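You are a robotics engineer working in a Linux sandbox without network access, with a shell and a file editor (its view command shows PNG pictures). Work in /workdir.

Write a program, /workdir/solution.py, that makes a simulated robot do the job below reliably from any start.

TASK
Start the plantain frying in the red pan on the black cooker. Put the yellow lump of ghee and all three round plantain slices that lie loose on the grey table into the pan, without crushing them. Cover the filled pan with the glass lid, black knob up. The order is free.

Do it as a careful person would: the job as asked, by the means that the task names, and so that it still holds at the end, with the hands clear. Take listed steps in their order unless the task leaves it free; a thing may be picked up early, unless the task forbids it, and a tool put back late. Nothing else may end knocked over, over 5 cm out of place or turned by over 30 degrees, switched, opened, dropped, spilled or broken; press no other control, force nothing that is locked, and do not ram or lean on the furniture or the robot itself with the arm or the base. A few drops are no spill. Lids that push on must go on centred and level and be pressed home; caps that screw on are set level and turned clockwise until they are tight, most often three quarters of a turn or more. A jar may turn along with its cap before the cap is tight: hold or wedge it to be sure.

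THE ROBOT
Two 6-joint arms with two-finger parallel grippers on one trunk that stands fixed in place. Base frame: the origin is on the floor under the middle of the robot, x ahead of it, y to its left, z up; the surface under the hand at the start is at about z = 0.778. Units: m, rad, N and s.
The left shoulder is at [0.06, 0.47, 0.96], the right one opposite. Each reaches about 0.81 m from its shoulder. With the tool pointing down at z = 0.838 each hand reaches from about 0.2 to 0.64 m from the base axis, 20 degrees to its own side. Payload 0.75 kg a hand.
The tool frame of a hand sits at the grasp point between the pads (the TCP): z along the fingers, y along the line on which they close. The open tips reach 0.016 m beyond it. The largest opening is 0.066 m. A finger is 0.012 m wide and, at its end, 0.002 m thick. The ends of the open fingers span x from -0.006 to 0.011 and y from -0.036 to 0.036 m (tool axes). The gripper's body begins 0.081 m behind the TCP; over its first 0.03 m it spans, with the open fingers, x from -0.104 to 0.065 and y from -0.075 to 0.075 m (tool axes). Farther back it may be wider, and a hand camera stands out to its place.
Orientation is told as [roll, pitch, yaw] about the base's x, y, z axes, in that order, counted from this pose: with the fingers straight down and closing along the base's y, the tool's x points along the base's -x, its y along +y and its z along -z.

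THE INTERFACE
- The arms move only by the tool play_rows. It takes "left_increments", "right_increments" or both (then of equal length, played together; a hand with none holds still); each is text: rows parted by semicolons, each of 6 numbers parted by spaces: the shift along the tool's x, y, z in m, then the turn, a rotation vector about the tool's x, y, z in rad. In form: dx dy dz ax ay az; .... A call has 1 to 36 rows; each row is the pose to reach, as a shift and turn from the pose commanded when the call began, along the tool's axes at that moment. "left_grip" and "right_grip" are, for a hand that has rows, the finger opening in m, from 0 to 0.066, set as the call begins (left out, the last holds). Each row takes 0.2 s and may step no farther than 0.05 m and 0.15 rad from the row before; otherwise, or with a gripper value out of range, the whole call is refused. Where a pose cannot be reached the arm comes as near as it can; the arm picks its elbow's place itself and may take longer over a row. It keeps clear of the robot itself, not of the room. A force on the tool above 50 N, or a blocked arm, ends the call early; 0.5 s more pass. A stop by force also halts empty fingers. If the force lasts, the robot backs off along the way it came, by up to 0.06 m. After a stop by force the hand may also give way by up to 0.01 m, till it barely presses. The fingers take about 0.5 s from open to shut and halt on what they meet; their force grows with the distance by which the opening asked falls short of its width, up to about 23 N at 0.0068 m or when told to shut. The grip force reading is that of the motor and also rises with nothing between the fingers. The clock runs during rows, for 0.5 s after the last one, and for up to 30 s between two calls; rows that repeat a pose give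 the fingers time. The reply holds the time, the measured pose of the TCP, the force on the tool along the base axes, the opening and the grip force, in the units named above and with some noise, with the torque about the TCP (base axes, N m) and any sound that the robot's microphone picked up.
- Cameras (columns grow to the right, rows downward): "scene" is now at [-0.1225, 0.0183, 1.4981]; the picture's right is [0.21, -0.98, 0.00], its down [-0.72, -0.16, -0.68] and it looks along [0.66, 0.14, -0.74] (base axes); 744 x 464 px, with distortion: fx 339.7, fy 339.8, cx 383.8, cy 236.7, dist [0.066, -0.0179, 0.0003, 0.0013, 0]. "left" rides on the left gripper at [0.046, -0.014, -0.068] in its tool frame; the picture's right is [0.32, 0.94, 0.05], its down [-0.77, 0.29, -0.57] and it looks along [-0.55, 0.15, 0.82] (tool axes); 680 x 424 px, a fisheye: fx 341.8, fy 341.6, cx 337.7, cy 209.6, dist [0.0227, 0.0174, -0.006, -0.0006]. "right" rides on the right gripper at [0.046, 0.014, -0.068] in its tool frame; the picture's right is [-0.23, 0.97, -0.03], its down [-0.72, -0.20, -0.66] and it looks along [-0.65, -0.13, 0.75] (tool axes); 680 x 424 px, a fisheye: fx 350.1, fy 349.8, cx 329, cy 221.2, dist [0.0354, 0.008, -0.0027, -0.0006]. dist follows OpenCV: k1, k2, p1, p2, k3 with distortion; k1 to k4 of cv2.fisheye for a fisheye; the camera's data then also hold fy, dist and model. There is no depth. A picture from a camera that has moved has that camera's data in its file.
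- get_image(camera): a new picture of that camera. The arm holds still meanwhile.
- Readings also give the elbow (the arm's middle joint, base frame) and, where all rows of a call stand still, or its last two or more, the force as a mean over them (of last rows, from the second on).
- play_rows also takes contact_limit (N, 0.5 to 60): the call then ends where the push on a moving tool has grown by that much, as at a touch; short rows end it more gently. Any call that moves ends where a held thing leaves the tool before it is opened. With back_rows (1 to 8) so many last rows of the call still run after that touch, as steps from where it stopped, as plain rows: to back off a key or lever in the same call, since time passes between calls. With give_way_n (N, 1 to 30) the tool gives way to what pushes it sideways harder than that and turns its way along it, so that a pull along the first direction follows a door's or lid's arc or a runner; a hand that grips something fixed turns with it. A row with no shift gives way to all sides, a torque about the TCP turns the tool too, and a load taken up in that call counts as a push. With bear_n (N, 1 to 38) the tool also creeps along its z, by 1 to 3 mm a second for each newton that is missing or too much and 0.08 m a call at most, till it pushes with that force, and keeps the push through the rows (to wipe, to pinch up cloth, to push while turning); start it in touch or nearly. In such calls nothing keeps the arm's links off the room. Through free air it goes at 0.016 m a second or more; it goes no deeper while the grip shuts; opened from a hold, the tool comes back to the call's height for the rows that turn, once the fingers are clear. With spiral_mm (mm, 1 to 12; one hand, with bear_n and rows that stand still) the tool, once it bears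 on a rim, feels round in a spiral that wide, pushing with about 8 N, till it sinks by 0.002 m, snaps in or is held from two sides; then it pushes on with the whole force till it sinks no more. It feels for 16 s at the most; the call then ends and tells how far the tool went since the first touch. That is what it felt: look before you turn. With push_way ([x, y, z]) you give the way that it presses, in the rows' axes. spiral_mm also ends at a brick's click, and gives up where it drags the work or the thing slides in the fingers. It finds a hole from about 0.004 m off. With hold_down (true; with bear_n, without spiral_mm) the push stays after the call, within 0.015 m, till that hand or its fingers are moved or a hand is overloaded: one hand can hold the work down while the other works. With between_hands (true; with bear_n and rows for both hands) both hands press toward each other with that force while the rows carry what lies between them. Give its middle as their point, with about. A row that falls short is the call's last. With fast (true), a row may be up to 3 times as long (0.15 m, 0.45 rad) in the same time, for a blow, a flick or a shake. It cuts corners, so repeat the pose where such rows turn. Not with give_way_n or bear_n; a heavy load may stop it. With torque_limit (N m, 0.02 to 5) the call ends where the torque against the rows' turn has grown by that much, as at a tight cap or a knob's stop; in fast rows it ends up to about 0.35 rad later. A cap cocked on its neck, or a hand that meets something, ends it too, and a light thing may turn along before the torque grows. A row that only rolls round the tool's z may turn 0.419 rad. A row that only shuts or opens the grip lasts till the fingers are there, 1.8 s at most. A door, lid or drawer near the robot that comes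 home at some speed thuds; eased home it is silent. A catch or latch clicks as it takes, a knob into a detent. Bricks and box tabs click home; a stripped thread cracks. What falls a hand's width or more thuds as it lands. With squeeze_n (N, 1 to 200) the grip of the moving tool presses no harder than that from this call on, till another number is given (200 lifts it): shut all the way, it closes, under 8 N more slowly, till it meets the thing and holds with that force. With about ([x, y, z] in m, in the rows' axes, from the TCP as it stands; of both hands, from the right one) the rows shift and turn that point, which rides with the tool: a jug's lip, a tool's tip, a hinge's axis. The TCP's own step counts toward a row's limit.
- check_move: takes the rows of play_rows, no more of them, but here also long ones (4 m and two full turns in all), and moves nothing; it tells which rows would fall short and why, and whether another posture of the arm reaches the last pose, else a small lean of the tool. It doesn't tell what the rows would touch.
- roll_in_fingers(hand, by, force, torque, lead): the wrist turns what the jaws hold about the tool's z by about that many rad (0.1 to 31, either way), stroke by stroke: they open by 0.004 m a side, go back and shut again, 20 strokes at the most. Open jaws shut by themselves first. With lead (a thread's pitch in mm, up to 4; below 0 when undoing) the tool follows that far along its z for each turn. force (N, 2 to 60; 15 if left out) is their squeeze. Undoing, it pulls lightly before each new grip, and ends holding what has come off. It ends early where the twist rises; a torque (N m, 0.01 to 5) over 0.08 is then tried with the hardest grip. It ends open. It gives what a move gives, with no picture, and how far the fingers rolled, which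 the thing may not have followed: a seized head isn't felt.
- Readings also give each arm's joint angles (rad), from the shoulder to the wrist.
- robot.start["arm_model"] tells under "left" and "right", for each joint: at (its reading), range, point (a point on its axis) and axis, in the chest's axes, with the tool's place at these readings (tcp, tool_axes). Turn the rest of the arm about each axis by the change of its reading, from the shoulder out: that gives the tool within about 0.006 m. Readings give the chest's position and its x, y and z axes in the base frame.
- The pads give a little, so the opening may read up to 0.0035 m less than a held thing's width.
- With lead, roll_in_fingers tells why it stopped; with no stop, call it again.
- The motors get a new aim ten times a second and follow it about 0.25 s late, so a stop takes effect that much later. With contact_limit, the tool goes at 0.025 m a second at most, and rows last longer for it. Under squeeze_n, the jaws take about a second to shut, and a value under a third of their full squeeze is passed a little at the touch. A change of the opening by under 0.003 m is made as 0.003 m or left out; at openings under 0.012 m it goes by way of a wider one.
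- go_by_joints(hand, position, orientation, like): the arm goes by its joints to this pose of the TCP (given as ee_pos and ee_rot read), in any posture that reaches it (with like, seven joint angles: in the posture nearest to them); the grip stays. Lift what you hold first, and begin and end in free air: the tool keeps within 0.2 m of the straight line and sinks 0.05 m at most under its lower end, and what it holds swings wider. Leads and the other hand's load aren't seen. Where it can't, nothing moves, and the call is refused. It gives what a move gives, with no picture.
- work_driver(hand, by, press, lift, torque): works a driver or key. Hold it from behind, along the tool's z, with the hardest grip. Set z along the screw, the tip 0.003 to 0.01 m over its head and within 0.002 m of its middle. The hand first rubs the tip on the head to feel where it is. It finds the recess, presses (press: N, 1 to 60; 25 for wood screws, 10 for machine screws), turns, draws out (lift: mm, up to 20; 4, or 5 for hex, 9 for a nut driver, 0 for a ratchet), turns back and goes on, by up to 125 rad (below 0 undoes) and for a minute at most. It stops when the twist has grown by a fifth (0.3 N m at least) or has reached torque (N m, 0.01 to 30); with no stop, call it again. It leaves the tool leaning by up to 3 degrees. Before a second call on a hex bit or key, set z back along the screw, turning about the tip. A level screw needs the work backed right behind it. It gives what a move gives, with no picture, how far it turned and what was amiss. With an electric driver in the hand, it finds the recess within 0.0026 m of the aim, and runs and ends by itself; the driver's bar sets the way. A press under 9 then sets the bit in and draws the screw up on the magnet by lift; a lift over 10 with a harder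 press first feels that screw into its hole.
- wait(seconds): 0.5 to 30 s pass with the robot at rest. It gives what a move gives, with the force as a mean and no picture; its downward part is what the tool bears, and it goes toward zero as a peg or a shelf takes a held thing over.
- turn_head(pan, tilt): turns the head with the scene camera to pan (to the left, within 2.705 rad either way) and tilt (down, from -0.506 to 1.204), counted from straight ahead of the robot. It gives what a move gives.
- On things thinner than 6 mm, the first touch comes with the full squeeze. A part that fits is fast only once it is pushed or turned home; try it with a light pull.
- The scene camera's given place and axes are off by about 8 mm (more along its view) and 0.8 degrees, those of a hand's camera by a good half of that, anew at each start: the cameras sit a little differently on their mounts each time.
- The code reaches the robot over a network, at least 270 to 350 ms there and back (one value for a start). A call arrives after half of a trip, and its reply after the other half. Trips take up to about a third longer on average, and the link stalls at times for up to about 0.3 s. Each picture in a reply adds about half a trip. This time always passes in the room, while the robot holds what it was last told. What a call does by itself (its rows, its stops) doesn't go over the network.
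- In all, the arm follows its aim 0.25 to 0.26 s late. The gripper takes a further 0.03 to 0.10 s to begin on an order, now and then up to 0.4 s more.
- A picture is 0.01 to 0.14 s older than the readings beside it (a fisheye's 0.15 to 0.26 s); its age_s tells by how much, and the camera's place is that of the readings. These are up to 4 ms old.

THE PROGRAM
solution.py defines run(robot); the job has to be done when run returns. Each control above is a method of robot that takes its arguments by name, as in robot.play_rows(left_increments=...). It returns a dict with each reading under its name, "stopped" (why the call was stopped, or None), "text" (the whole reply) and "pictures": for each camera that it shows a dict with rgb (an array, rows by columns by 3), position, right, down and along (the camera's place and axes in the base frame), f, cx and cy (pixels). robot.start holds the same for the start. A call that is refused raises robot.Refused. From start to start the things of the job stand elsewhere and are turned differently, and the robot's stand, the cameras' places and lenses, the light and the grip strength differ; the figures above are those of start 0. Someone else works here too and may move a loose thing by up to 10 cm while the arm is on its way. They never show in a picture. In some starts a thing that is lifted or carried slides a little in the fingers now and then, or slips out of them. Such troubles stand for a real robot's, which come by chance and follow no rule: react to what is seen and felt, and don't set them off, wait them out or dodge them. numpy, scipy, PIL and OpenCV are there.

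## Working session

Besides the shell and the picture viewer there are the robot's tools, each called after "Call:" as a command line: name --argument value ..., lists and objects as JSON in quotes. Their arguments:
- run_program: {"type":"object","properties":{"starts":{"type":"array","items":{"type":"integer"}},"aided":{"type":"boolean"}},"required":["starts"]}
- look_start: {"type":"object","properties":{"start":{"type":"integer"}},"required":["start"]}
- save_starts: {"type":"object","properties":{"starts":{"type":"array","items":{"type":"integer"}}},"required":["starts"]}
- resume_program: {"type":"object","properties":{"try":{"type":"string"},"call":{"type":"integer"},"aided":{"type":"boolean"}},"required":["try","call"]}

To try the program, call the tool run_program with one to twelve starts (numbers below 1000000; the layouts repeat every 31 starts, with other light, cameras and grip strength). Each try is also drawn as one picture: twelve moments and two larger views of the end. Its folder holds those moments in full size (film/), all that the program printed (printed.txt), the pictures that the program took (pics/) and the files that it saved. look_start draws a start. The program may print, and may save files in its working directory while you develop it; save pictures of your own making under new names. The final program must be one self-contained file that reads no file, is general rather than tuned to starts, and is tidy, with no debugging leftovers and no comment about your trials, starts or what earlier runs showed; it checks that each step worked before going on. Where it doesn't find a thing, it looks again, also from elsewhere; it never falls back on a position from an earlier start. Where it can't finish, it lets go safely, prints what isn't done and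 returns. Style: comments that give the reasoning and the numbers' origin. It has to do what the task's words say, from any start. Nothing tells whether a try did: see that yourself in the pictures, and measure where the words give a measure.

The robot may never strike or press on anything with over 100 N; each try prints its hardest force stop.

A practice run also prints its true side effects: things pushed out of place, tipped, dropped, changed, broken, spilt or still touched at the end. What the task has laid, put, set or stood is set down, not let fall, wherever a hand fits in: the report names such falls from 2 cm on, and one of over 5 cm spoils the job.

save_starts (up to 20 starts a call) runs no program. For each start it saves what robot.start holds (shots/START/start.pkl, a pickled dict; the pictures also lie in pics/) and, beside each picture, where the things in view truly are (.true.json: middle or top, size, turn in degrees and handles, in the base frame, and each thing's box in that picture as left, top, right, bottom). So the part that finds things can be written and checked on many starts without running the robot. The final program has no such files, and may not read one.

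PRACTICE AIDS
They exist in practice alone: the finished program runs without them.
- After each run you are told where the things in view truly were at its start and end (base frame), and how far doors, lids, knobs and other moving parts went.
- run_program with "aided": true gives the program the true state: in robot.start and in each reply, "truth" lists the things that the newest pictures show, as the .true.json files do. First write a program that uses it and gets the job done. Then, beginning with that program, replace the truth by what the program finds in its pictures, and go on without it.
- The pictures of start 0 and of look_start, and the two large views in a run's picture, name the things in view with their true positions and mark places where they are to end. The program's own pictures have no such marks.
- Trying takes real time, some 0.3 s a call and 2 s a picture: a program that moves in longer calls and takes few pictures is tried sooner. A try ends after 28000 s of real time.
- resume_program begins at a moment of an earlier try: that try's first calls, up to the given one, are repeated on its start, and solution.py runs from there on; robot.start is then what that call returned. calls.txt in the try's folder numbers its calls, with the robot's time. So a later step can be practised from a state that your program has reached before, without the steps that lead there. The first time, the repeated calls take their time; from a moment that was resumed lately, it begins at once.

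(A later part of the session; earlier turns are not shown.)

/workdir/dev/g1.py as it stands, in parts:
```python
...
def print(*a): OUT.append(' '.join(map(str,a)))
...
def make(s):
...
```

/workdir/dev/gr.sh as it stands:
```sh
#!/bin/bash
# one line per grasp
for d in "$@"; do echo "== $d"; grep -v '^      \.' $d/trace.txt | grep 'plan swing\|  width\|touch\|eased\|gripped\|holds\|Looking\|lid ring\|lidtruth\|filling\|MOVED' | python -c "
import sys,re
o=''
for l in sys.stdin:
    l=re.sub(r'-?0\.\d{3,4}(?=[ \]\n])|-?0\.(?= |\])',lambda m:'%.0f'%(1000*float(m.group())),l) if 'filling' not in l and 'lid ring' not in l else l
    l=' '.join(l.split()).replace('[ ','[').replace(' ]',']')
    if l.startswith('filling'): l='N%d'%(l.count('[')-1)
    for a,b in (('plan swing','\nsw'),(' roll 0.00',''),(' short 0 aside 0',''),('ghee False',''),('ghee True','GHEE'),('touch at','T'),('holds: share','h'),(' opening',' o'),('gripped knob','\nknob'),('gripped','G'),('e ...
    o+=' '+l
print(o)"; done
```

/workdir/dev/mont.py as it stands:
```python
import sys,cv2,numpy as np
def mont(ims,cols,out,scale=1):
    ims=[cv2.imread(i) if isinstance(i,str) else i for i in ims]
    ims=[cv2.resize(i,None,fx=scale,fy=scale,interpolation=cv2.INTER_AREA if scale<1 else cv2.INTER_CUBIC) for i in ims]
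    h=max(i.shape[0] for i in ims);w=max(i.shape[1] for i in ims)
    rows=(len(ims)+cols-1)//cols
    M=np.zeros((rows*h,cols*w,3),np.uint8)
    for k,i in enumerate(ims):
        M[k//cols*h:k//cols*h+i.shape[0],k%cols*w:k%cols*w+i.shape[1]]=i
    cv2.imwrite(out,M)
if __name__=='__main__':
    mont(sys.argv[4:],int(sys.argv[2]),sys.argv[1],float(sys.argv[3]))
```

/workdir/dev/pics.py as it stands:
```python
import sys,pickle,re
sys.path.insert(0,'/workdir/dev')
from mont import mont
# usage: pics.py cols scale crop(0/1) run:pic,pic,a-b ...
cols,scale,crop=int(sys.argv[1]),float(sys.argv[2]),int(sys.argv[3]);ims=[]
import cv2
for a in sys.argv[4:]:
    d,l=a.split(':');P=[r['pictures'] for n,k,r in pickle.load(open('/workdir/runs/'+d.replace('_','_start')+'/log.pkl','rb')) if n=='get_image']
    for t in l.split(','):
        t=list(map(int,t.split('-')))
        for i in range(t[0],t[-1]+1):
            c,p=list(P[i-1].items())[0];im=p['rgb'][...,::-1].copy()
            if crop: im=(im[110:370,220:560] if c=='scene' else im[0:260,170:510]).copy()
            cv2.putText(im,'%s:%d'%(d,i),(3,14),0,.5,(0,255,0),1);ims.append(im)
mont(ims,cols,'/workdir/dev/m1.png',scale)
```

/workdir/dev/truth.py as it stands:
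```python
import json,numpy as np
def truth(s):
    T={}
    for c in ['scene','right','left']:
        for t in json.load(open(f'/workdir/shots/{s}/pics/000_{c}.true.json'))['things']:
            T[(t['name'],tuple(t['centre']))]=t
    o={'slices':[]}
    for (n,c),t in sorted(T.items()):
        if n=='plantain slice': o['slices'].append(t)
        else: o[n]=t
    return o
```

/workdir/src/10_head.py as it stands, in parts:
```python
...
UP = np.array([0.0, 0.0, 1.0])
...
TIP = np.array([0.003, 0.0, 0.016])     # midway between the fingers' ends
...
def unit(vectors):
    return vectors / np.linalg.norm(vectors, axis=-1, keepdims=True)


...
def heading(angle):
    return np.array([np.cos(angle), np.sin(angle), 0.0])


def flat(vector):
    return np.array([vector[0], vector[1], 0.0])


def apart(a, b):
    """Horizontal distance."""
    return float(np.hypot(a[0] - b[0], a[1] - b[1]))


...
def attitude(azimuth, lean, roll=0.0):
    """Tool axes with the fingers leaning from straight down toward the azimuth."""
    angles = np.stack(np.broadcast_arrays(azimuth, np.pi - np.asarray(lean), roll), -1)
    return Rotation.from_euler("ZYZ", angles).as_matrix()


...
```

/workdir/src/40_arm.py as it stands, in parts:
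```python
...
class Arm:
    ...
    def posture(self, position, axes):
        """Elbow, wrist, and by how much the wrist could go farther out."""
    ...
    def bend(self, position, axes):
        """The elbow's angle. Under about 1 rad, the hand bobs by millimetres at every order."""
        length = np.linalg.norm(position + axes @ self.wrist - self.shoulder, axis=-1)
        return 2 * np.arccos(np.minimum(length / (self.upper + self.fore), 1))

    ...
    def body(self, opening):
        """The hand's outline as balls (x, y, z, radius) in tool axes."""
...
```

View /workdir/start0/pics/000_scene.png

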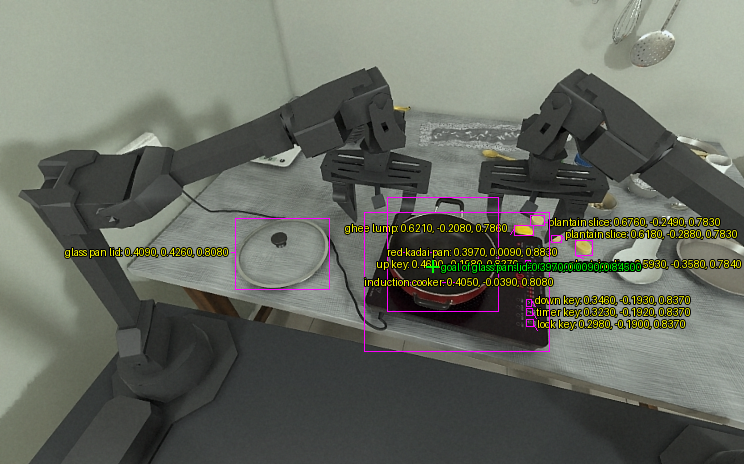

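```bash
cd /workdir && ls runs/014_start14 runs/014_start14/film; dev/gr.sh runs/014_start{0,1,4,6,14,16}; python dev/g1.py
```

```text
runs/014_start14:
calls.txt
film
film.png
log.pkl
pics
printed.txt
solution.py
trace.txt

runs/014_start14/film:
00_0s.png
01_34s.png
02_56s.png
03_91s.png
04_126s.png
05_172s.png
06_207s.png
07_276s.png
08_346s.png
09_378s.png
10_389s.png
11_408s.png
== runs/014_start0
 N0 
sw -0.00 lean 0.14 w 39 w 38  T [1 -0 9] b 4.9 T [-1 0 -0] b 4.4 E [-1 1 0] b -0.4 h 1.00 o 66 G [0 0 1] o 34 b -0.0 h 0.98 o 34 h 1.00 o 34 N1 
sw -0.00 lean 0.32 w 40 w 40  T [-1 0 1] b 5.9 E [-0 -0 0] b -0.6 h 1.00 o 66 G [0 -2 1] o 34 b 0.1 h 0.96 o 34 h 0.98 o 34 N2 
sw -0.00 lean 0.53 w 36 w 36  T [0 -0 1] b 5.6 E [3 0 1] b -1.5 h 1.00 o 66 G [5 1 4] o 28 b 0.1 h 0.82 o 28 h 0.90 o 28 N3 
sw 0.90 lean 0.60 w 42 Looking again: a piece of food is no longer where it was. N3 
sw 0.90 lean 0.63 w 41 w 40 GHEE T [-0 -1 -1] b 4.6 E [2 1 1] b -1.3 h 1.00 o 66 Looking again: the right arm halted: stopped in row 1 (right hand): the held thing left the tool; the commanded pose is now the measured one. h 0.90 o 30 h 0.96 o 30 N7 
knob [-0 -1 -1] 41 [-2 0 -14] lid touch [1 -0 6] b 3.7 R 51 [-0.0004 -0.0043 0.] 0.958 = [-1 -3 0.05] tilt 2 foot 0.06 R 51 [-0.0023 -0.0043 0.] 0.955 = [-1 -3 0.05] tilt 2 foot 0.06 R 48 [0.0003 -0.0029 0.] 0.954 = [1 -1 0.05] tilt 2 foot 0.06 R 49 [0.0012 -0.0032 0.] 0.960 = [1 -1 0.05] tilt 2 foot 0.06 R 50 [-0.0005 0.0022 0.] 0.959 = [1 2 47] tilt 1 foot 62 R 48 [-0.0034 0.0021 0.] 0.953 = [1 2 47] tilt 1 foot 62 R 54 [-0.0015 0.0012 0.] 0.961 = [0 2 47] tilt 0 foot 61
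== runs/014_start1
 N0 
sw -0.00 lean 0.25 w 40 w 40  T [-0 1 0] b 4.2 E [-0 1 -0] b -1.2 h 1.00 o 66 G [-0 -0 0] o 34 b 0.0 h 1.00 o 34 h 1.00 o 34 N1 
sw -0.00 lean 0.32 w 39 w 41  T [-0 -0 1] b 5.1 E [1 0 1] b -0.5 h 1.00 o 66 G [2 2 2] o 36 b 0.7 h 1.00 o 33 h 1.00 o 33 N2 
sw -0.00 lean 0.56 w 36 w 37  T [2 2 2] b 4.5 E [3 2 1] b -0.8 h 1.00 o 66 G [4 0 1] o 31 b -0.5 h 1.00 o 31 h 1.00 o 31 N3 
sw 0.96 lean 0.67 w 41 w 42 GHEE T [-1 0 1] b 4.7 E [-1 1 1] b -0.6 h 1.00 o 66 G [-1 1 2] o 31 b -0.7 h 1.00 o 31 h 1.00 o 31 N4 
knob [1 1 1] 41 [-0 -0 -12] lid touch [2 1 14] b 4.6 R 31 [0.0064 0.0003 0.] 0.955 = [7 0 56] tilt 10 foot 44 R 31 [0.0041 0.0009 0.] 0.952 = [7 0 56] tilt 10 foot 44 R 57 [0.0044 0.0007 0.] 0.937 = [0.01 1 0.05] tilt 3 foot 55
== runs/014_start4
 N0 
sw -0.00 lean 0.32 w 39 w 39  T [-0 -0 -2] b 3.6 E [-3 0 -0] b -1.5 h 1.00 o 66 G [-3 3 -0] o 35 b -0.1 h 1.00 o 34 h 1.00 o 34 N1 
sw -0.00 lean 0.35 w 40 w 40  T [2 1 -0] b 4.1 E [4 1 1] b -1.7 h 1.00 o 66 G [4 1 2] o 34 b -0.0 h 1.00 o 34 h 1.00 o 34 N2 
sw -0.00 lean 0.56 w 36 w 36  T [0 -1 0] b 5.5 E [1 -0 1] b -0.4 h 1.00 o 66 G [2 0 2] o 32 b -0.3 Looking again: the right arm halted: stopped in row 6 (right hand): the held thing left the tool; the commanded pose is now the measured one. h 1.00 o 26 h 1.00 o 26 N3 N3 
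sw 0.90 lean 0.77 w 42 w 42 GHEE T [0 1 -0] b 4.3 E [1 2 1] b -1.7 h 1.00 o 66 G [0 3 1] o 31 b -1.8 h 1.00 o 30 h 1.00 o 30 N6 
knob [1 -0 1] 41 [0 0 -12] Looking again: the left arm halted: stopped in row 8 (left hand): the held thing left the tool; the commanded pose is now the measured one. R 62 [-0.0044 0.0001 0.] 0.985 = [15 0.45 -76] tilt 0 foot -0.06
== runs/014_start6
 N0 
sw -0.00 lean 0.42 w 39 w 38  T [1 1 -3] b 3.9 E [-2 1 0] b -2.1 h 0.96 o 66 G [-2 1 0] o 60 b -2.0 G [-2 1 0] o 47 b -3.4 G [-2 0 0] o 34 b -0.7 h 0.96 o 34 h 1.00 o 34 N1 
sw 0.18 lean 0.70 w 40 w 41  T [-1 2 0] b 5.5 E [-1 1 0] b -0.0 h 0.96 o 66 G [-0 0 0] o 34 b -0.2 h 0.98 o 34 h 1.00 o 34 N2 
sw -0.00 lean 0.70 roll 0.07 w 37 w 37  T [1 -1 -0] b 6.2 E [1 -1 0] b 0.3 h 0.96 o 66 G [1 -2 0] o 32 b 0.5 h 0.98 o 31 h 0.96 o 31 N3 
sw 0.78 lean 0.84 w 41 w 42 GHEE T [-0 0 -0] b 6.0 E [0 0 0] b 0.1 h 1.00 o 66 G [0 0 0] o 64 b -0.5 G [0 0 0] o 64 b -1.4 G [1 0 1] o 53 b -2.1 G [1 0 2] o 34 b -0.0 h 1.00 o 33 h 1.00 o 33 N6 
knob [1 1 -1] 39 [-1 0 -15] lid touch [0 -1 -6] b 4.3 R 36 [-0.007 0.0052 0.] 0.954 = [-7 5 0.05] tilt 3 foot 58 R 35 [-0.0107 0.0053 0.] 0.948 = [-7 5 0.05] tilt 3 foot 58 R 34 [-0.0033 0.005 0.] 0.967 = [-7 5 0.05] tilt 3 foot 58 Looking again: the lid was not found. R 43 [-0.0043 0.0052 0.] 0.963 = [-7 5 0.05] tilt 3 foot 58
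== runs/014_start14
 N0 
sw -0.00 lean 0.74 w 40 Looking again: a piece of food is no longer where it was. N0 
sw -0.00 lean 0.70 w 39 w 36  T [1 -0 -7] b 4.6 E [-1 -1 1] b -0.5 h 1.00 o 66 G [1 -1 5] o 34 b 0.2 G [1 -1 5] o 34 b -1.8 G [1 -1 4] o 34 b -3.7 G [1 -0 4] o 34 b -3.7 h 1.00 o 34 h 0.96 o 34 N1 
sw 0.24 lean 0.77 w 39 Looking again: a piece of food is no longer where it was. N1 
sw 0.30 lean 0.74 w 39 Looking again: a piece of food is no longer where it was. N1 
sw 0.30 lean 0.74 w 39 Looking again: a piece of food is no longer where it was. N1 
sw 0.30 lean 0.74 w 39 Looking again: a piece of food is no longer where it was. N1 
sw 0.30 lean 0.74 w 40 Looking again: a piece of food is no longer where it was. N1 
sw 0.30 lean 0.77 w 39 Looking again: a piece of food is no longer where it was. N1 
sw 0.30 lean 0.77 w 39 Looking again: a piece of food is no longer where it was. 
knob [1 1 -1] 41 [-0 0 -15] lid touch [-1 -1 5] b 4.1 R 69 [0.0013 -0.0105 0.] 0.965 = [-1 -0.01 51] tilt 2 foot 0.06 R 66 [-0.0018 -0.0101 0.] 0.960 = [-1 -0.01 51] tilt 2 foot 0.06 R 68 [-0.0001 -0.0062 0.] 0.964 = [-2 -6 0.05] tilt 2 foot 58 R 67 [-0.0034 -0.0061 0.] 0.958 = [-2 -6 0.05] tilt 2 foot 58 R 63 [0.0001 -0.0045 0.] 0.966 = [-3 -7 0.05] tilt 3 foot 58 R 63 [-0.0031 -0.0045 0.] 0.960 = [-3 -7 0.05] tilt 3 foot 58 R 69 [0.0004 -0.0032 0.] 0.964 = [-2 -6 0.05] tilt 3 foot 58 R 70 [-0.0036 -0.0031 0.] 0.955 = [-2 -6 0.05] tilt 3 foot 58 R 69 [-0. -0.0024 0.] 0.961 = [-2 -6 0.05] tilt 3 foot 58 R 68 [-0.0033 -0.0023 0.] 0.955 = [-2 -6 0.05] tilt 3 foot 58 R 71 [0.0092 0.0074 0.] 0.956 = [-2 -7 0.05] tilt 2 foot 58 PAN MOVED Looking again: the lid was not found. R 71 [-0.0072 0.0001 0.] 0.966 = [-2 -7 0.05] tilt 2 foot 58
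== runs/014_start16
 N0 
sw -0.00 lean 0.63 w 40 w 40  T [1 1 -1] b 4.8 E [3 0 2] b -0.8 h 0.98 o 66 G [3 1 2] o 34 b -0.0 h 1.00 o 34 h 1.00 o 34 N1 
sw 0.18 lean 0.77 w 39 w 41  T [0 0 0] b 6.7 E [1 0 0] b 0.0 h 1.00 o 66 G [2 1 1] o 34 b -0.2 h 0.94 o 34 h 0.86 o 34 N2 
sw -0.00 lean 0.88 roll 0.14 short 12 aside 0 w 37 w 38  T [1 -1 1] b 6.8 E [1 -2 1] b 0.6 h 0.86 o 66 G [3 -2 3] o 27 b 0.7 h 0.31 o 27 Looking again: the fingers missed a piece of food. N2 
sw -0.00 lean 0.81 roll 0.14 w 37 w 37  T [-1 1 1] b 5.8 E [-0 1 1] b -0.3 h 0.92 o 66 G [-1 2 0] o 30 b -0.2 Looking again: the right arm halted: stopped in row 6 (right hand): the held thing left the tool; the commanded pose is now the measured one. h 0.98 o 28 h 0.90 o 28 N3 N3 Looking again: the hand has no room at [0.67 -0.07 0.78]. N3 Looking again: the hand has no room at [0.67 -0.07 0.78]. N3 Looking again: the hand has no room at [0.67 -0.07 0.78]. N3 Looking again: the hand has no room at [0.67 -0.07 0.78]. N3 Looking again: the hand has no room at [0.67 -0.07 0.78]. N3 Looking again: the hand has no room at [0.67 -0.07 0.78]. 
knob [-0 -1 -0] 41 [-2 0 -13] lid touch [0 -2 10] b 2.9 R 85 [0.0097 0.0035 0.] 0.975 = [5 3 52] tilt 0 foot 67 R 84 [0.0067 0.0034 0.] 0.969 = [5 3 52] tilt 0 foot 67 R 89 [0.0037 0.0031 0.] 0.977 = [1 2 49] tilt 1 foot 61 R 88 [0.0009 0.0029 0.] 0.972 = [1 2 49] tilt 1 foot 61 R 85 [-0.0013 -0.0008 0.] 0.969 = [-2 -1 48] tilt 1 foot 61 R 85 [-0.0039 -0.0009 0.] 0.965 = [-2 -1 48] tilt 1 foot 61 R 82 [-0.0023 -0.0008 0.] 0.966 = [-1 -1 46] tilt 0 foot 62
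 0 | r 0.654 cost 0.74 room 0.0194 swing -0.00 lean 0.56 | r 0.619 cost 1.56 room 0.0134 swing -0.00 lean 0.14 roll 0.14
 1 | r 0.675 cost 0.95 room 0.0194 swing -0.00 lean 0.56 | r 0.637 cost 1.99 room 0.0158 swing 0.96 lean 0.60
 2 | r 0.692 cost 1.15 room 0.0178 swing -0.00 lean 0.60 | r 0.658 cost 2.14 room 0.0162 swing 0.90 lean 0.60
 3 | r 0.734 cost 1.98 room 0.0173 swing -0.00 lean 0.77 roll 0.07 | r 0.710 cost 3.67 room 0.0088 swing 0.60 lean 0.88 short 0.004
 4 | r 0.694 cost 1.17 room 0.0178 swing -0.00 lean 0.60 | r 0.656 cost 2.23 room 0.0165 swing 0.96 lean 0.63
 5 | r 0.673 cost 0.92 room 0.0194 swing -0.00 lean 0.56 | r 0.635 cost 1.96 room 0.0158 swing 0.96 lean 0.63
 6 | r 0.719 cost 1.69 room 0.0146 swing -0.00 lean 0.67 | r 0.683 cost 3.40 room 0.0112 swing 0.78 lean 0.84 aside -0.005
 7 | r 0.652 cost 0.71 room 0.0194 swing -0.00 lean 0.56 | r 0.619 cost 1.61 room 0.0165 swing 0.90 lean 0.53
 8 | r 0.723 cost 1.77 room 0.0188 swing -0.00 lean 0.74 roll 0.07 | r 0.694 cost 2.68 room 0.0119 swing 0.72 lean 0.84
 9 | r 0.696 cost 1.19 room 0.0178 swing -0.00 lean 0.60 | r 0.660 cost 2.19 room 0.0160 swing 0.90 lean 0.63
10 | r 0.669 cost 0.87 room 0.0194 swing -0.00 lean 0.56 | r 0.635 cost 1.81 room 0.0163 swing 0.90 lean 0.56
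11 | r 0.690 cost 1.12 room 0.0178 swing -0.00 lean 0.60 | r 0.657 cost 2.03 room 0.0155 swing 0.84 lean 0.67
12 | r 0.698 cost 1.23 room 0.0178 swing -0.00 lean 0.60 | r 0.659 cost 2.48 room 0.0129 swing 0.90 lean 0.74
13 | r 0.706 cost 1.35 room 0.0178 swing -0.00 lean 0.60 | r 0.662 cost 2.94 room 0.0114 swing 0.96 lean 0.81
14 | r 0.765 cost 5.54 room 0.0123 swing -0.00 lean 0.88 roll 0.14 short 0.020 | r 0.723 cost 5.48 room 0.0000 the hand has no room at [ 0.72 -0.16 0.78]
15 | r 0.633 cost 0.56 room 0.0194 swing -0.00 lean 0.56 | r 0.595 cost 0.81 room 0.0187 swing -0.06 lean 0.04
16 | r 0.753 cost 3.53 room 0.0128 swing -0.00 lean 0.91 roll 0.14 short 0.004 | r 0.717 cost 5.29 room 0.0000 the hand has no room at [ 0.66 -0.07 0.78]
17 | r 0.703 cost 1.31 room 0.0178 swing -0.00 lean 0.60 | r 0.667 cost 2.51 room 0.0136 swing 0.90 lean 0.74
18 | r 0.713 cost 1.50 room 0.0162 swing -0.00 lean 0.63 | r 0.676 cost 2.88 room 0.0110 swing 0.84 lean 0.81
19 | r 0.866 [ 0.86 -0.14 0.78] is out of the right arm's reach | r 0.825 [ 0.8 -0.11 0.78] is out of the right arm's reach
20 | r 0.647 cost 0.67 room 0.0194 swing -0.00 lean 0.56 | r 0.605 cost 0.91 room 0.0176 swing -0.00 lean 0.07
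21 | r 0.733 cost 1.93 room 0.0188 swing -0.00 lean 0.74 roll 0.07 | r 0.702 cost 3.55 room 0.0103 swing 0.66 lean 0.88 aside -0.005
22 | r 0.684 cost 1.05 room 0.0194 swing -0.00 lean 0.56 | r 0.643 cost 2.22 room 0.0159 swing 1.02 lean 0.56
23 | r 0.716 cost 1.48 room 0.0186 swing -0.24 lean 0.77 | r 0.673 cost 3.86 room 0.0091 swing 0.90 lean 0.84 short 0.004
24 | r 0.651 cost 0.71 room 0.0194 swing -0.00 lean 0.56 | r 0.614 cost 1.71 room 0.0161 swing 0.96 lean 0.60
25 | r 0.664 cost 0.82 room 0.0194 swing -0.00 lean 0.56 | r 0.630 cost 1.75 room 0.0163 swing 0.90 lean 0.56
26 | r 0.698 cost 1.23 room 0.0178 swing -0.00 lean 0.60 | r 0.659 cost 2.39 room 0.0151 swing 0.96 lean 0.70
27 | r 0.667 cost 0.86 room 0.0194 swing -0.00 lean 0.56 | r 0.627 cost 1.82 room 0.0106 swing -0.00 lean 0.18
28 | r 0.727 cost 1.84 room 0.0188 swing -0.00 lean 0.74 roll 0.07 | r 0.686 cost 4.85 room 0.0085 swing 0.78 lean 0.81 roll -0.14 aside -0.005
29 | r 0.650 cost 0.70 room 0.0194 swing -0.00 lean 0.56 | r 0.614 cost 1.27 room 0.0143 swing -0.06 lean 0.11
30 | r 0.696 cost 1.20 room 0.0178 swing -0.00 lean 0.60 | r 0.653 cost 2.39 room 0.0159 swing 1.02 lean 0.67
```

```bash
cd /workdir && cat > dev/h1.py <<'EOF'
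import pickle,glob,numpy as np
np.set_printoptions(precision=0,suppress=True,linewidth=200)
for d in sorted(glob.glob('/workdir/runs/01[2-4]_*')):
    L=pickle.load(open(f'{d}/log.pkl','rb'));out=[];np_=0
    for n,k,r in L:
        if n=='get_image': np_+=1
        if n=='play_rows' and 'left_increments' in k and r['stopped']: out.append('STOP %s z %.3f'%(r['stopped'][:70],r['left_ee_pos'][2]))
        if n!='get_image' or k['camera']!='scene':continue
        T={t['name']:t for t in r['truth']}
        if 'glass pan lid' not in T or 'red kadai pan' not in T: continue
        l,p=T['glass pan lid'],T['red kadai pan'];o=np.array(l['centre'])-p['centre']
        if np.hypot(*o[:2])>.25: continue
        out.append('pic %d centre %s knob %s tilt %s'%(np_,1000*o,1000*(np.array(l['handles'][0])-p['centre']),l['tilt']))
    print(d[-11:],*out[:2],sep=' | ')
EOF
python dev/h1.py; grep -n 'gripped knob' -A14 runs/014_start4/trace.txt | cut -c1-260; grep -n 'gripped knob' -A10 runs/013_start1/trace.txt | cut -c1-260
```

```text
/012_start0 | pic 66 centre [ -4.   3. 128.] knob [ -4.   3. 152.] tilt 2 | pic 68 centre [-2. -2. 93.] knob [ -1.  -1. 117.] tilt 1
/012_start2 | pic 75 centre [ -3.   1. 138.] knob [ -3.   3. 161.] tilt 4 | pic 77 centre [ -1.  -3. 100.] knob [ -1.  -1. 124.] tilt 4
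/012_start3 | pic 51 centre [ -1.  16. 131.] knob [  1.  19. 155.] tilt 7 | pic 53 centre [ 4. 10. 96.] knob [  5.  13. 120.] tilt 7
/013_start0 | pic 78 centre [-3. -3. 82.] knob [ -3.  -2. 106.] tilt 2 | pic 79 centre [-3. -3. 82.] knob [ -3.  -2. 106.] tilt 2
/013_start1 | STOP stopped in row 4 (left hand): the held thing left the tool; the comman z 1.053
/013_start2 | pic 74 centre [ 2. -4. 88.] knob [  0.  -3. 111.] tilt 4 | pic 75 centre [ 2. -4. 88.] knob [  0.  -3. 111.] tilt 4
/013_start5 | pic 57 centre [-2.  4. 95.] knob [ -2.   5. 118.] tilt 2 | pic 58 centre [-2.  4. 95.] knob [ -2.   5. 118.] tilt 2
/013_start7 | pic 58 centre [-3.  6. 90.] knob [ -2.   6. 114.] tilt 2 | pic 59 centre [-3.  6. 90.] knob [ -2.   6. 114.] tilt 2
/014_start0 | pic 47 centre [-1. -3. 50.] knob [-1. -2. 74.] tilt 2 | pic 48 centre [ 1. -1. 50.] knob [ 1. -1. 74.] tilt 2
/014_start1 | pic 43 centre [ 7.  0. 56.] knob [ 3.  0. 79.] tilt 10 | pic 44 centre [10.  1. 50.] knob [ 9.  1. 74.] tilt 3
014_start14 | pic 56 centre [ -1. -10.  51.] knob [-1. -9. 74.] tilt 2 | pic 57 centre [-2. -6. 50.] knob [-2. -5. 74.] tilt 2
014_start16 | pic 68 centre [ 5.  3. 52.] knob [ 5.  3. 75.] tilt 0 | pic 69 centre [ 1.  2. 49.] knob [ 1.  1. 73.] tilt 1
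/014_start2 | pic 43 centre [ 0. -5. 51.] knob [ 0. -4. 74.] tilt 2 | pic 44 centre [-2. -1. 50.] knob [-1. -1. 73.] tilt 1
/014_start4 | STOP stopped in row 8 (left hand): the held thing left the tool; the comman z 0.920
/014_start5 | pic 51 centre [-1.  2. 49.] knob [ 0.  1. 73.] tilt 1 | pic 52 centre [ 1. -1. 46.] knob [ 1. -1. 70.] tilt 0
/014_start6 | pic 43 centre [-7.  5. 50.] knob [-7.  4. 73.] tilt 3 | pic 44 centre [-7.  5. 50.] knob [-7.  4. 73.] tilt 3
294:  gripped knob [ 0.0009 -0.0003  0.0012] 0.041 [ 0.0003  0.     -0.0121]
295-  [pic 50 call 198 left]
296-      . 318.4 l 15 cmd [0.4261 0.4833 1.0552] err [  -0.6    3.  -134.7] [0.4 2.8 1.2] b 0.3 w 0.0 25.6 q [0.016, 0.009, 0.0, 2.066, -0.145, 0.869, 0.592] stopped in row 8 (left hand): the held thing left the tool; the commanded pose is now the measured on
297-Looking again: the left arm halted: stopped in row 8 (left hand): the held thing left the tool; the commanded pose is now the measured one.
298-      . 319.9 l 1 cmd [0.4255 0.4863 0.9205] err [0.  0.  0.1] [0. 0. 0.] b 0.5 w 0.0659 0.0 q [0.016, 0.009, 0.0, 2.066, -0.145, 0.869, 0.592] None
299-      . 321.6 l 4 cmd [0.4251 0.4848 1.0208] err [ -0.9   0.2 -12. ] [0.1 1.2 0.4] b -3.2 w 0.0659 0.0 q [0.014, -0.086, 0.0, 1.859, -0.11, 1.187, 0.532] None
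300-      . 324.1 l 8 cmd [0.2998 0.4384 1.2177] err [ 1.7 -0.2 -5.2] [0.3 0.4 0.3] b -1.9 w 0.0659 0.1 q [0.103, -0.29, 0.0, 1.347, 0.037, 2.03, 0.124] None
301-  [pic 51 call 204 scene]
302-  lid ring 62 [-0.0044  0.0001  0.    ] 0.985
303-  lidtruth [ 0.015  0.45  -0.076] tilt 0 foot -0.06
304-Missing 0
309:  gripped knob [ 0.0019 -0.0006 -0.0025] 0.0405 [-0.0011 -0.     -0.0158]
310-  [pic 56 call 202 left]
311-      . 284.9 l 15 cmd [0.4981 0.3263 1.0698] err [  2.3  -0.1 -28.8] [ 0.5  3.7 -0.1] b -5.7 w 0.0404 27.9 q [0.098, 0.169, 0.0, 1.529, 0.562, 1.232, -1.105] None
312-      . 286.6 l 25 cmd [ 0.3827 -0.0282  1.0688] err [114.  342.9 -16.2] [-1.5  2.9 -6.9] b 0.9 w 0.0 20.9 q [0.127, 0.141, 0.0, 1.532, 0.555, 1.211, -1.073] stopped in row 4 (left hand): the held thing left the tool; the commanded pose is now the measured
313-Crash Traceback (most recent call last):
314-  File "solution.py", line 1370, in run
315-    try: _run(_Robot(robot))
316-         ~~~~^^^^^^^^^^^^^^^
317-  File "solution.py", line 1330, in run
318-    Job(robot).do()
319-    ~~~~~~~~~~~~~^^
```

```bash
cd /workdir && grep -n 'pic 3[6-9]\|pic 4\|pic 5' runs/014_start6/trace.txt | tr '\n' ' '; python dev/pics.py 3 0.75 0 014_6:40-43,47,48 
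```

```text
8:  [pic 4 call 11 scene] 14:  [pic 5 call 14 right] 230:  [pic 36 call 151 right] 241:  [pic 37 call 160 right] 245:  [pic 38 call 163 scene] 248:  [pic 39 call 165 left] 253:  [pic 40 call 168 left] 261:  [pic 41 call 171 left] 271:  [pic 42 call 178 left] 287:  [pic 43 call 193 scene] 295:  [pic 44 call 198 scene] 298:  [pic 45 call 199 scene] 301:  [pic 46 call 201 left] 305:  [pic 47 call 204 left] 309:  [pic 48 call 207 left] 313:  [pic 49 call 210 left] 317:  [pic 50 call 213 left] 322:  [pic 51 call 217 scene] 
```

View /workdir/dev/m1.png

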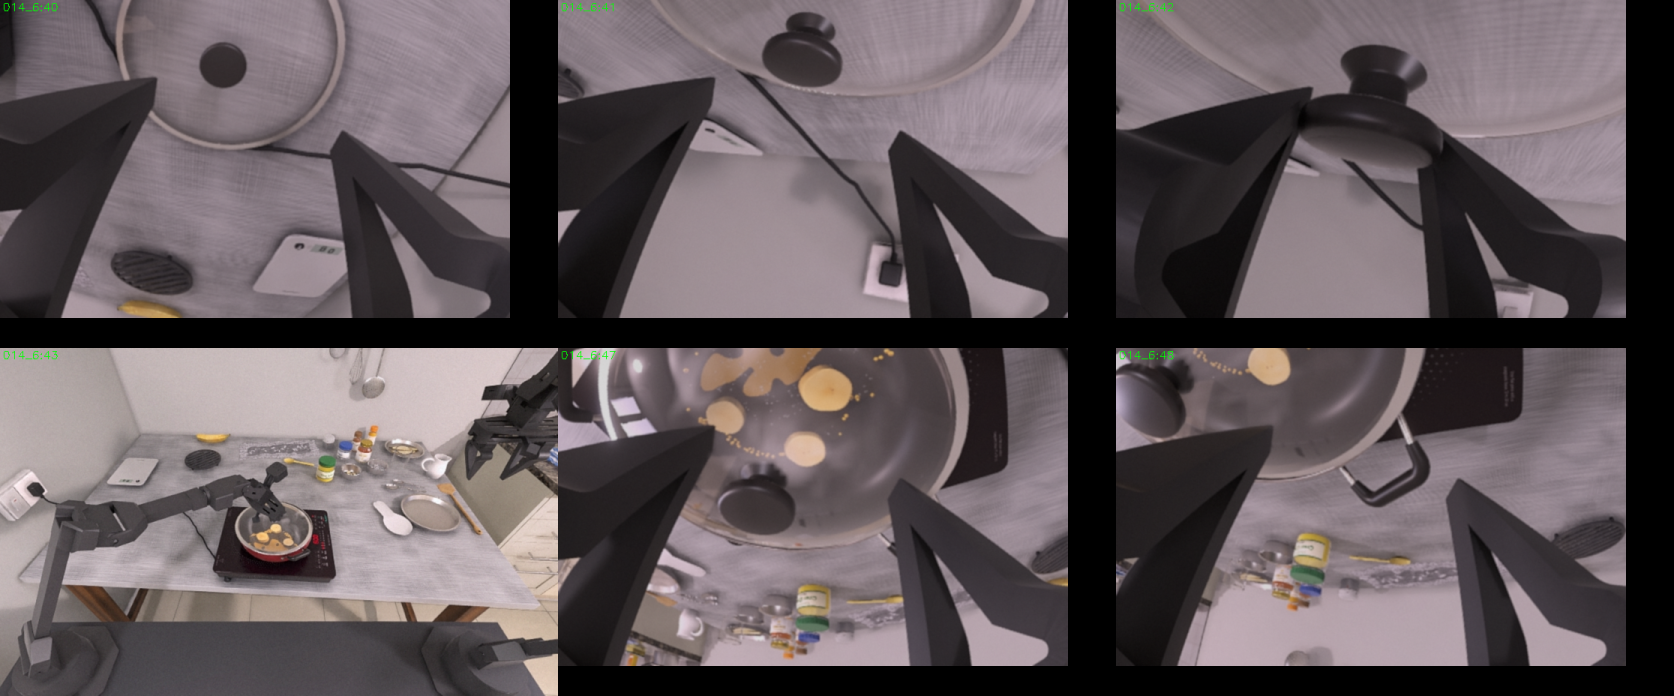

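```bash
cd /workdir/dev && cat > g3.py <<'EOF'
from g1 import *
np.set_printoptions(precision=3,suppress=True,linewidth=200)
job,T=make(14);A=job.right;z0=job.map.table
builtins.print(z0,A.shoulder,A.upper,A.fore,A.wrist,A.least_rise,A.lens,A.camera_body)
builtins.print(job.reading['arm_model']['right']['range'])
for s in (14,45,16,19,50,81,112):
    j,T2=make(s);builtins.print(s,j.map.table,[round(apart(t['centre'],j.right.shoulder),3) for t in T2['slices']+[T2['ghee lump']]],j.right.lens)
for op in (.066,.05):
  H=A.body(op)
  for roll in (0,.14,.3):
    for lean in np.arange(.8,1.15,.05):
        R=attitude(0.4,lean,roll);h=.005*abs(R[2,0])+op/2*abs(R[2,1])
        r=np.arange(.6,.85,.001);tip=flat(A.shoulder)+r[:,None]*heading(.4)+(z0+h)*UP;p=tip-R@TIP
        el,wr,left=A.posture(p,R);under=unit(np.cross(np.cross(UP,wr-A.shoulder),wr-el))@R[:,2]
        i=np.flatnonzero(left>0.001)[-1];hz=(p[i]+H[:,:3]@R.T)[:,2]-H[:,3]-z0+(H[:,2]>-.04)
        builtins.print('op %.3f roll %.2f lean %.2f r %.3f under %.2f bend %.2f room %.4f'%(op,roll,lean,r[i],under[i],A.bend(p[i],R),hz.min()),H[hz.argmin()])
EOF
python g3.py
```

```text
0.78 [ 0.06 -0.47  0.96] 0.30590431510523025 0.2999640811830643 [-0.   0.  -0.2] 0.15305312221821077 [ 0.05   0.007 -0.066] [ 0.056  0.008 -0.074]
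[[-3.05433, 3.05433], [-1.81514, 1.22173], [0.0, 0.0], [0.03491, 3.10669], [-3.05433, 3.05433], [-1.8326, 2.19911], [-3.05433, 3.05433]]
14 0.78 [0.662, 0.699, 0.765, 0.723] [ 0.05   0.007 -0.066]
45 0.78 [0.662, 0.699, 0.765, 0.723] [ 0.046  0.018 -0.068]
16 0.773 [0.639, 0.684, 0.753, 0.717] [ 0.049  0.015 -0.07 ]
19 0.778 [0.762, 0.8, 0.866, 0.825] [ 0.051  0.01  -0.069]
50 0.778 [0.762, 0.8, 0.866, 0.825] [ 0.054  0.008 -0.068]
81 0.778 [0.762, 0.801, 0.866, 0.825] [ 0.053  0.009 -0.066]
112 0.778 [0.762, 0.8, 0.866, 0.825] [ 0.051  0.007 -0.072]
op 0.066 roll 0.00 lean 0.80 r 0.745 under 0.50 bend 0.41 room 0.0156 [ 0.056  0.008 -0.074  0.013]
op 0.066 roll 0.00 lean 0.85 r 0.750 under 0.43 bend 0.45 room 0.0106 [ 0.056  0.008 -0.074  0.013]
op 0.066 roll 0.00 lean 0.90 r 0.755 under 0.36 bend 0.47 room 0.0056 [ 0.056  0.008 -0.074  0.013]
op 0.066 roll 0.00 lean 0.95 r 0.759 under 0.28 bend 0.50 room 0.0006 [ 0.056  0.008 -0.074  0.013]
op 0.066 roll 0.00 lean 1.00 r 0.762 under 0.21 bend 0.53 room -0.0045 [ 0.056  0.008 -0.074  0.013]
op 0.066 roll 0.00 lean 1.05 r 0.764 under 0.12 bend 0.56 room -0.0096 [ 0.056  0.008 -0.074  0.013]
op 0.066 roll 0.00 lean 1.10 r 0.766 under 0.05 bend 0.59 room -0.0147 [ 0.056  0.008 -0.074  0.013]
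op 0.066 roll 0.14 lean 0.80 r 0.746 under 0.51 bend 0.40 room 0.0200 [ 0.056  0.008 -0.074  0.013]
op 0.066 roll 0.14 lean 0.85 r 0.751 under 0.44 bend 0.43 room 0.0153 [ 0.056  0.008 -0.074  0.013]
op 0.066 roll 0.14 lean 0.90 r 0.756 under 0.37 bend 0.46 room 0.0105 [ 0.056  0.008 -0.074  0.013]
op 0.066 roll 0.14 lean 0.95 r 0.760 under 0.30 bend 0.49 room 0.0057 [ 0.056  0.008 -0.074  0.013]
op 0.066 roll 0.14 lean 1.00 r 0.764 under 0.22 bend 0.51 room 0.0008 [ 0.056  0.008 -0.074  0.013]
op 0.066 roll 0.14 lean 1.05 r 0.766 under 0.14 bend 0.54 room -0.0042 [ 0.056  0.008 -0.074  0.013]
op 0.066 roll 0.14 lean 1.10 r 0.768 under 0.06 bend 0.57 room -0.0091 [ 0.056  0.008 -0.074  0.013]
op 0.066 roll 0.30 lean 0.80 r 0.747 under 0.52 bend 0.39 room 0.0256 [ 0.028 -0.058 -0.048  0.   ]
op 0.066 roll 0.30 lean 0.85 r 0.752 under 0.45 bend 0.42 room 0.0214 [ 0.056  0.008 -0.074  0.013]
op 0.066 roll 0.30 lean 0.90 r 0.757 under 0.38 bend 0.45 room 0.0169 [ 0.056  0.008 -0.074  0.013]
op 0.066 roll 0.30 lean 0.95 r 0.762 under 0.31 bend 0.46 room 0.0123 [ 0.056  0.008 -0.074  0.013]
op 0.066 roll 0.30 lean 1.00 r 0.765 under 0.23 bend 0.50 room 0.0076 [ 0.056  0.008 -0.074  0.013]
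op 0.066 roll 0.30 lean 1.05 r 0.768 under 0.16 bend 0.52 room 0.0029 [ 0.056  0.008 -0.074  0.013]
op 0.066 roll 0.30 lean 1.10 r 0.769 under 0.07 bend 0.56 room -0.0019 [ 0.056  0.008 -0.074  0.013]
op 0.050 roll 0.00 lean 0.80 r 0.745 under 0.50 bend 0.41 room 0.0156 [ 0.056  0.008 -0.074  0.013]
op 0.050 roll 0.00 lean 0.85 r 0.750 under 0.43 bend 0.45 room 0.0106 [ 0.056  0.008 -0.074  0.013]
op 0.050 roll 0.00 lean 0.90 r 0.755 under 0.36 bend 0.47 room 0.0056 [ 0.056  0.008 -0.074  0.013]
op 0.050 roll 0.00 lean 0.95 r 0.759 under 0.28 bend 0.50 room 0.0006 [ 0.056  0.008 -0.074  0.013]
op 0.050 roll 0.00 lean 1.00 r 0.762 under 0.21 bend 0.53 room -0.0045 [ 0.056  0.008 -0.074  0.013]
op 0.050 roll 0.00 lean 1.05 r 0.764 under 0.12 bend 0.56 room -0.0096 [ 0.056  0.008 -0.074  0.013]
op 0.050 roll 0.00 lean 1.10 r 0.766 under 0.05 bend 0.59 room -0.0147 [ 0.056  0.008 -0.074  0.013]
op 0.050 roll 0.14 lean 0.80 r 0.745 under 0.50 bend 0.42 room 0.0192 [ 0.056  0.008 -0.074  0.013]
op 0.050 roll 0.14 lean 0.85 r 0.751 under 0.44 bend 0.43 room 0.0145 [ 0.056  0.008 -0.074  0.013]
op 0.050 roll 0.14 lean 0.90 r 0.756 under 0.37 bend 0.46 room 0.0096 [ 0.056  0.008 -0.074  0.013]
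op 0.050 roll 0.14 lean 0.95 r 0.760 under 0.29 bend 0.49 room 0.0048 [ 0.056  0.008 -0.074  0.013]
op 0.050 roll 0.14 lean 1.00 r 0.763 under 0.22 bend 0.52 room -0.0002 [ 0.056  0.008 -0.074  0.013]
op 0.050 roll 0.14 lean 1.05 r 0.766 under 0.14 bend 0.54 room -0.0051 [ 0.056  0.008 -0.074  0.013]
op 0.050 roll 0.14 lean 1.10 r 0.767 under 0.05 bend 0.58 room -0.0101 [ 0.056  0.008 -0.074  0.013]
op 0.050 roll 0.30 lean 0.80 r 0.746 under 0.51 bend 0.40 room 0.0242 [ 0.056  0.008 -0.074  0.013]
op 0.050 roll 0.30 lean 0.85 r 0.752 under 0.45 bend 0.42 room 0.0196 [ 0.056  0.008 -0.074  0.013]
op 0.050 roll 0.30 lean 0.90 r 0.757 under 0.38 bend 0.45 room 0.0150 [ 0.056  0.008 -0.074  0.013]
op 0.050 roll 0.30 lean 0.95 r 0.761 under 0.30 bend 0.48 room 0.0103 [ 0.056  0.008 -0.074  0.013]
op 0.050 roll 0.30 lean 1.00 r 0.764 under 0.23 bend 0.51 room 0.0056 [ 0.056  0.008 -0.074  0.013]
op 0.050 roll 0.30 lean 1.05 r 0.767 under 0.15 bend 0.53 room 0.0008 [ 0.056  0.008 -0.074  0.013]
op 0.050 roll 0.30 lean 1.10 r 0.769 under 0.07 bend 0.56 room -0.0040 [ 0.056  0.008 -0.074  0.013]
```

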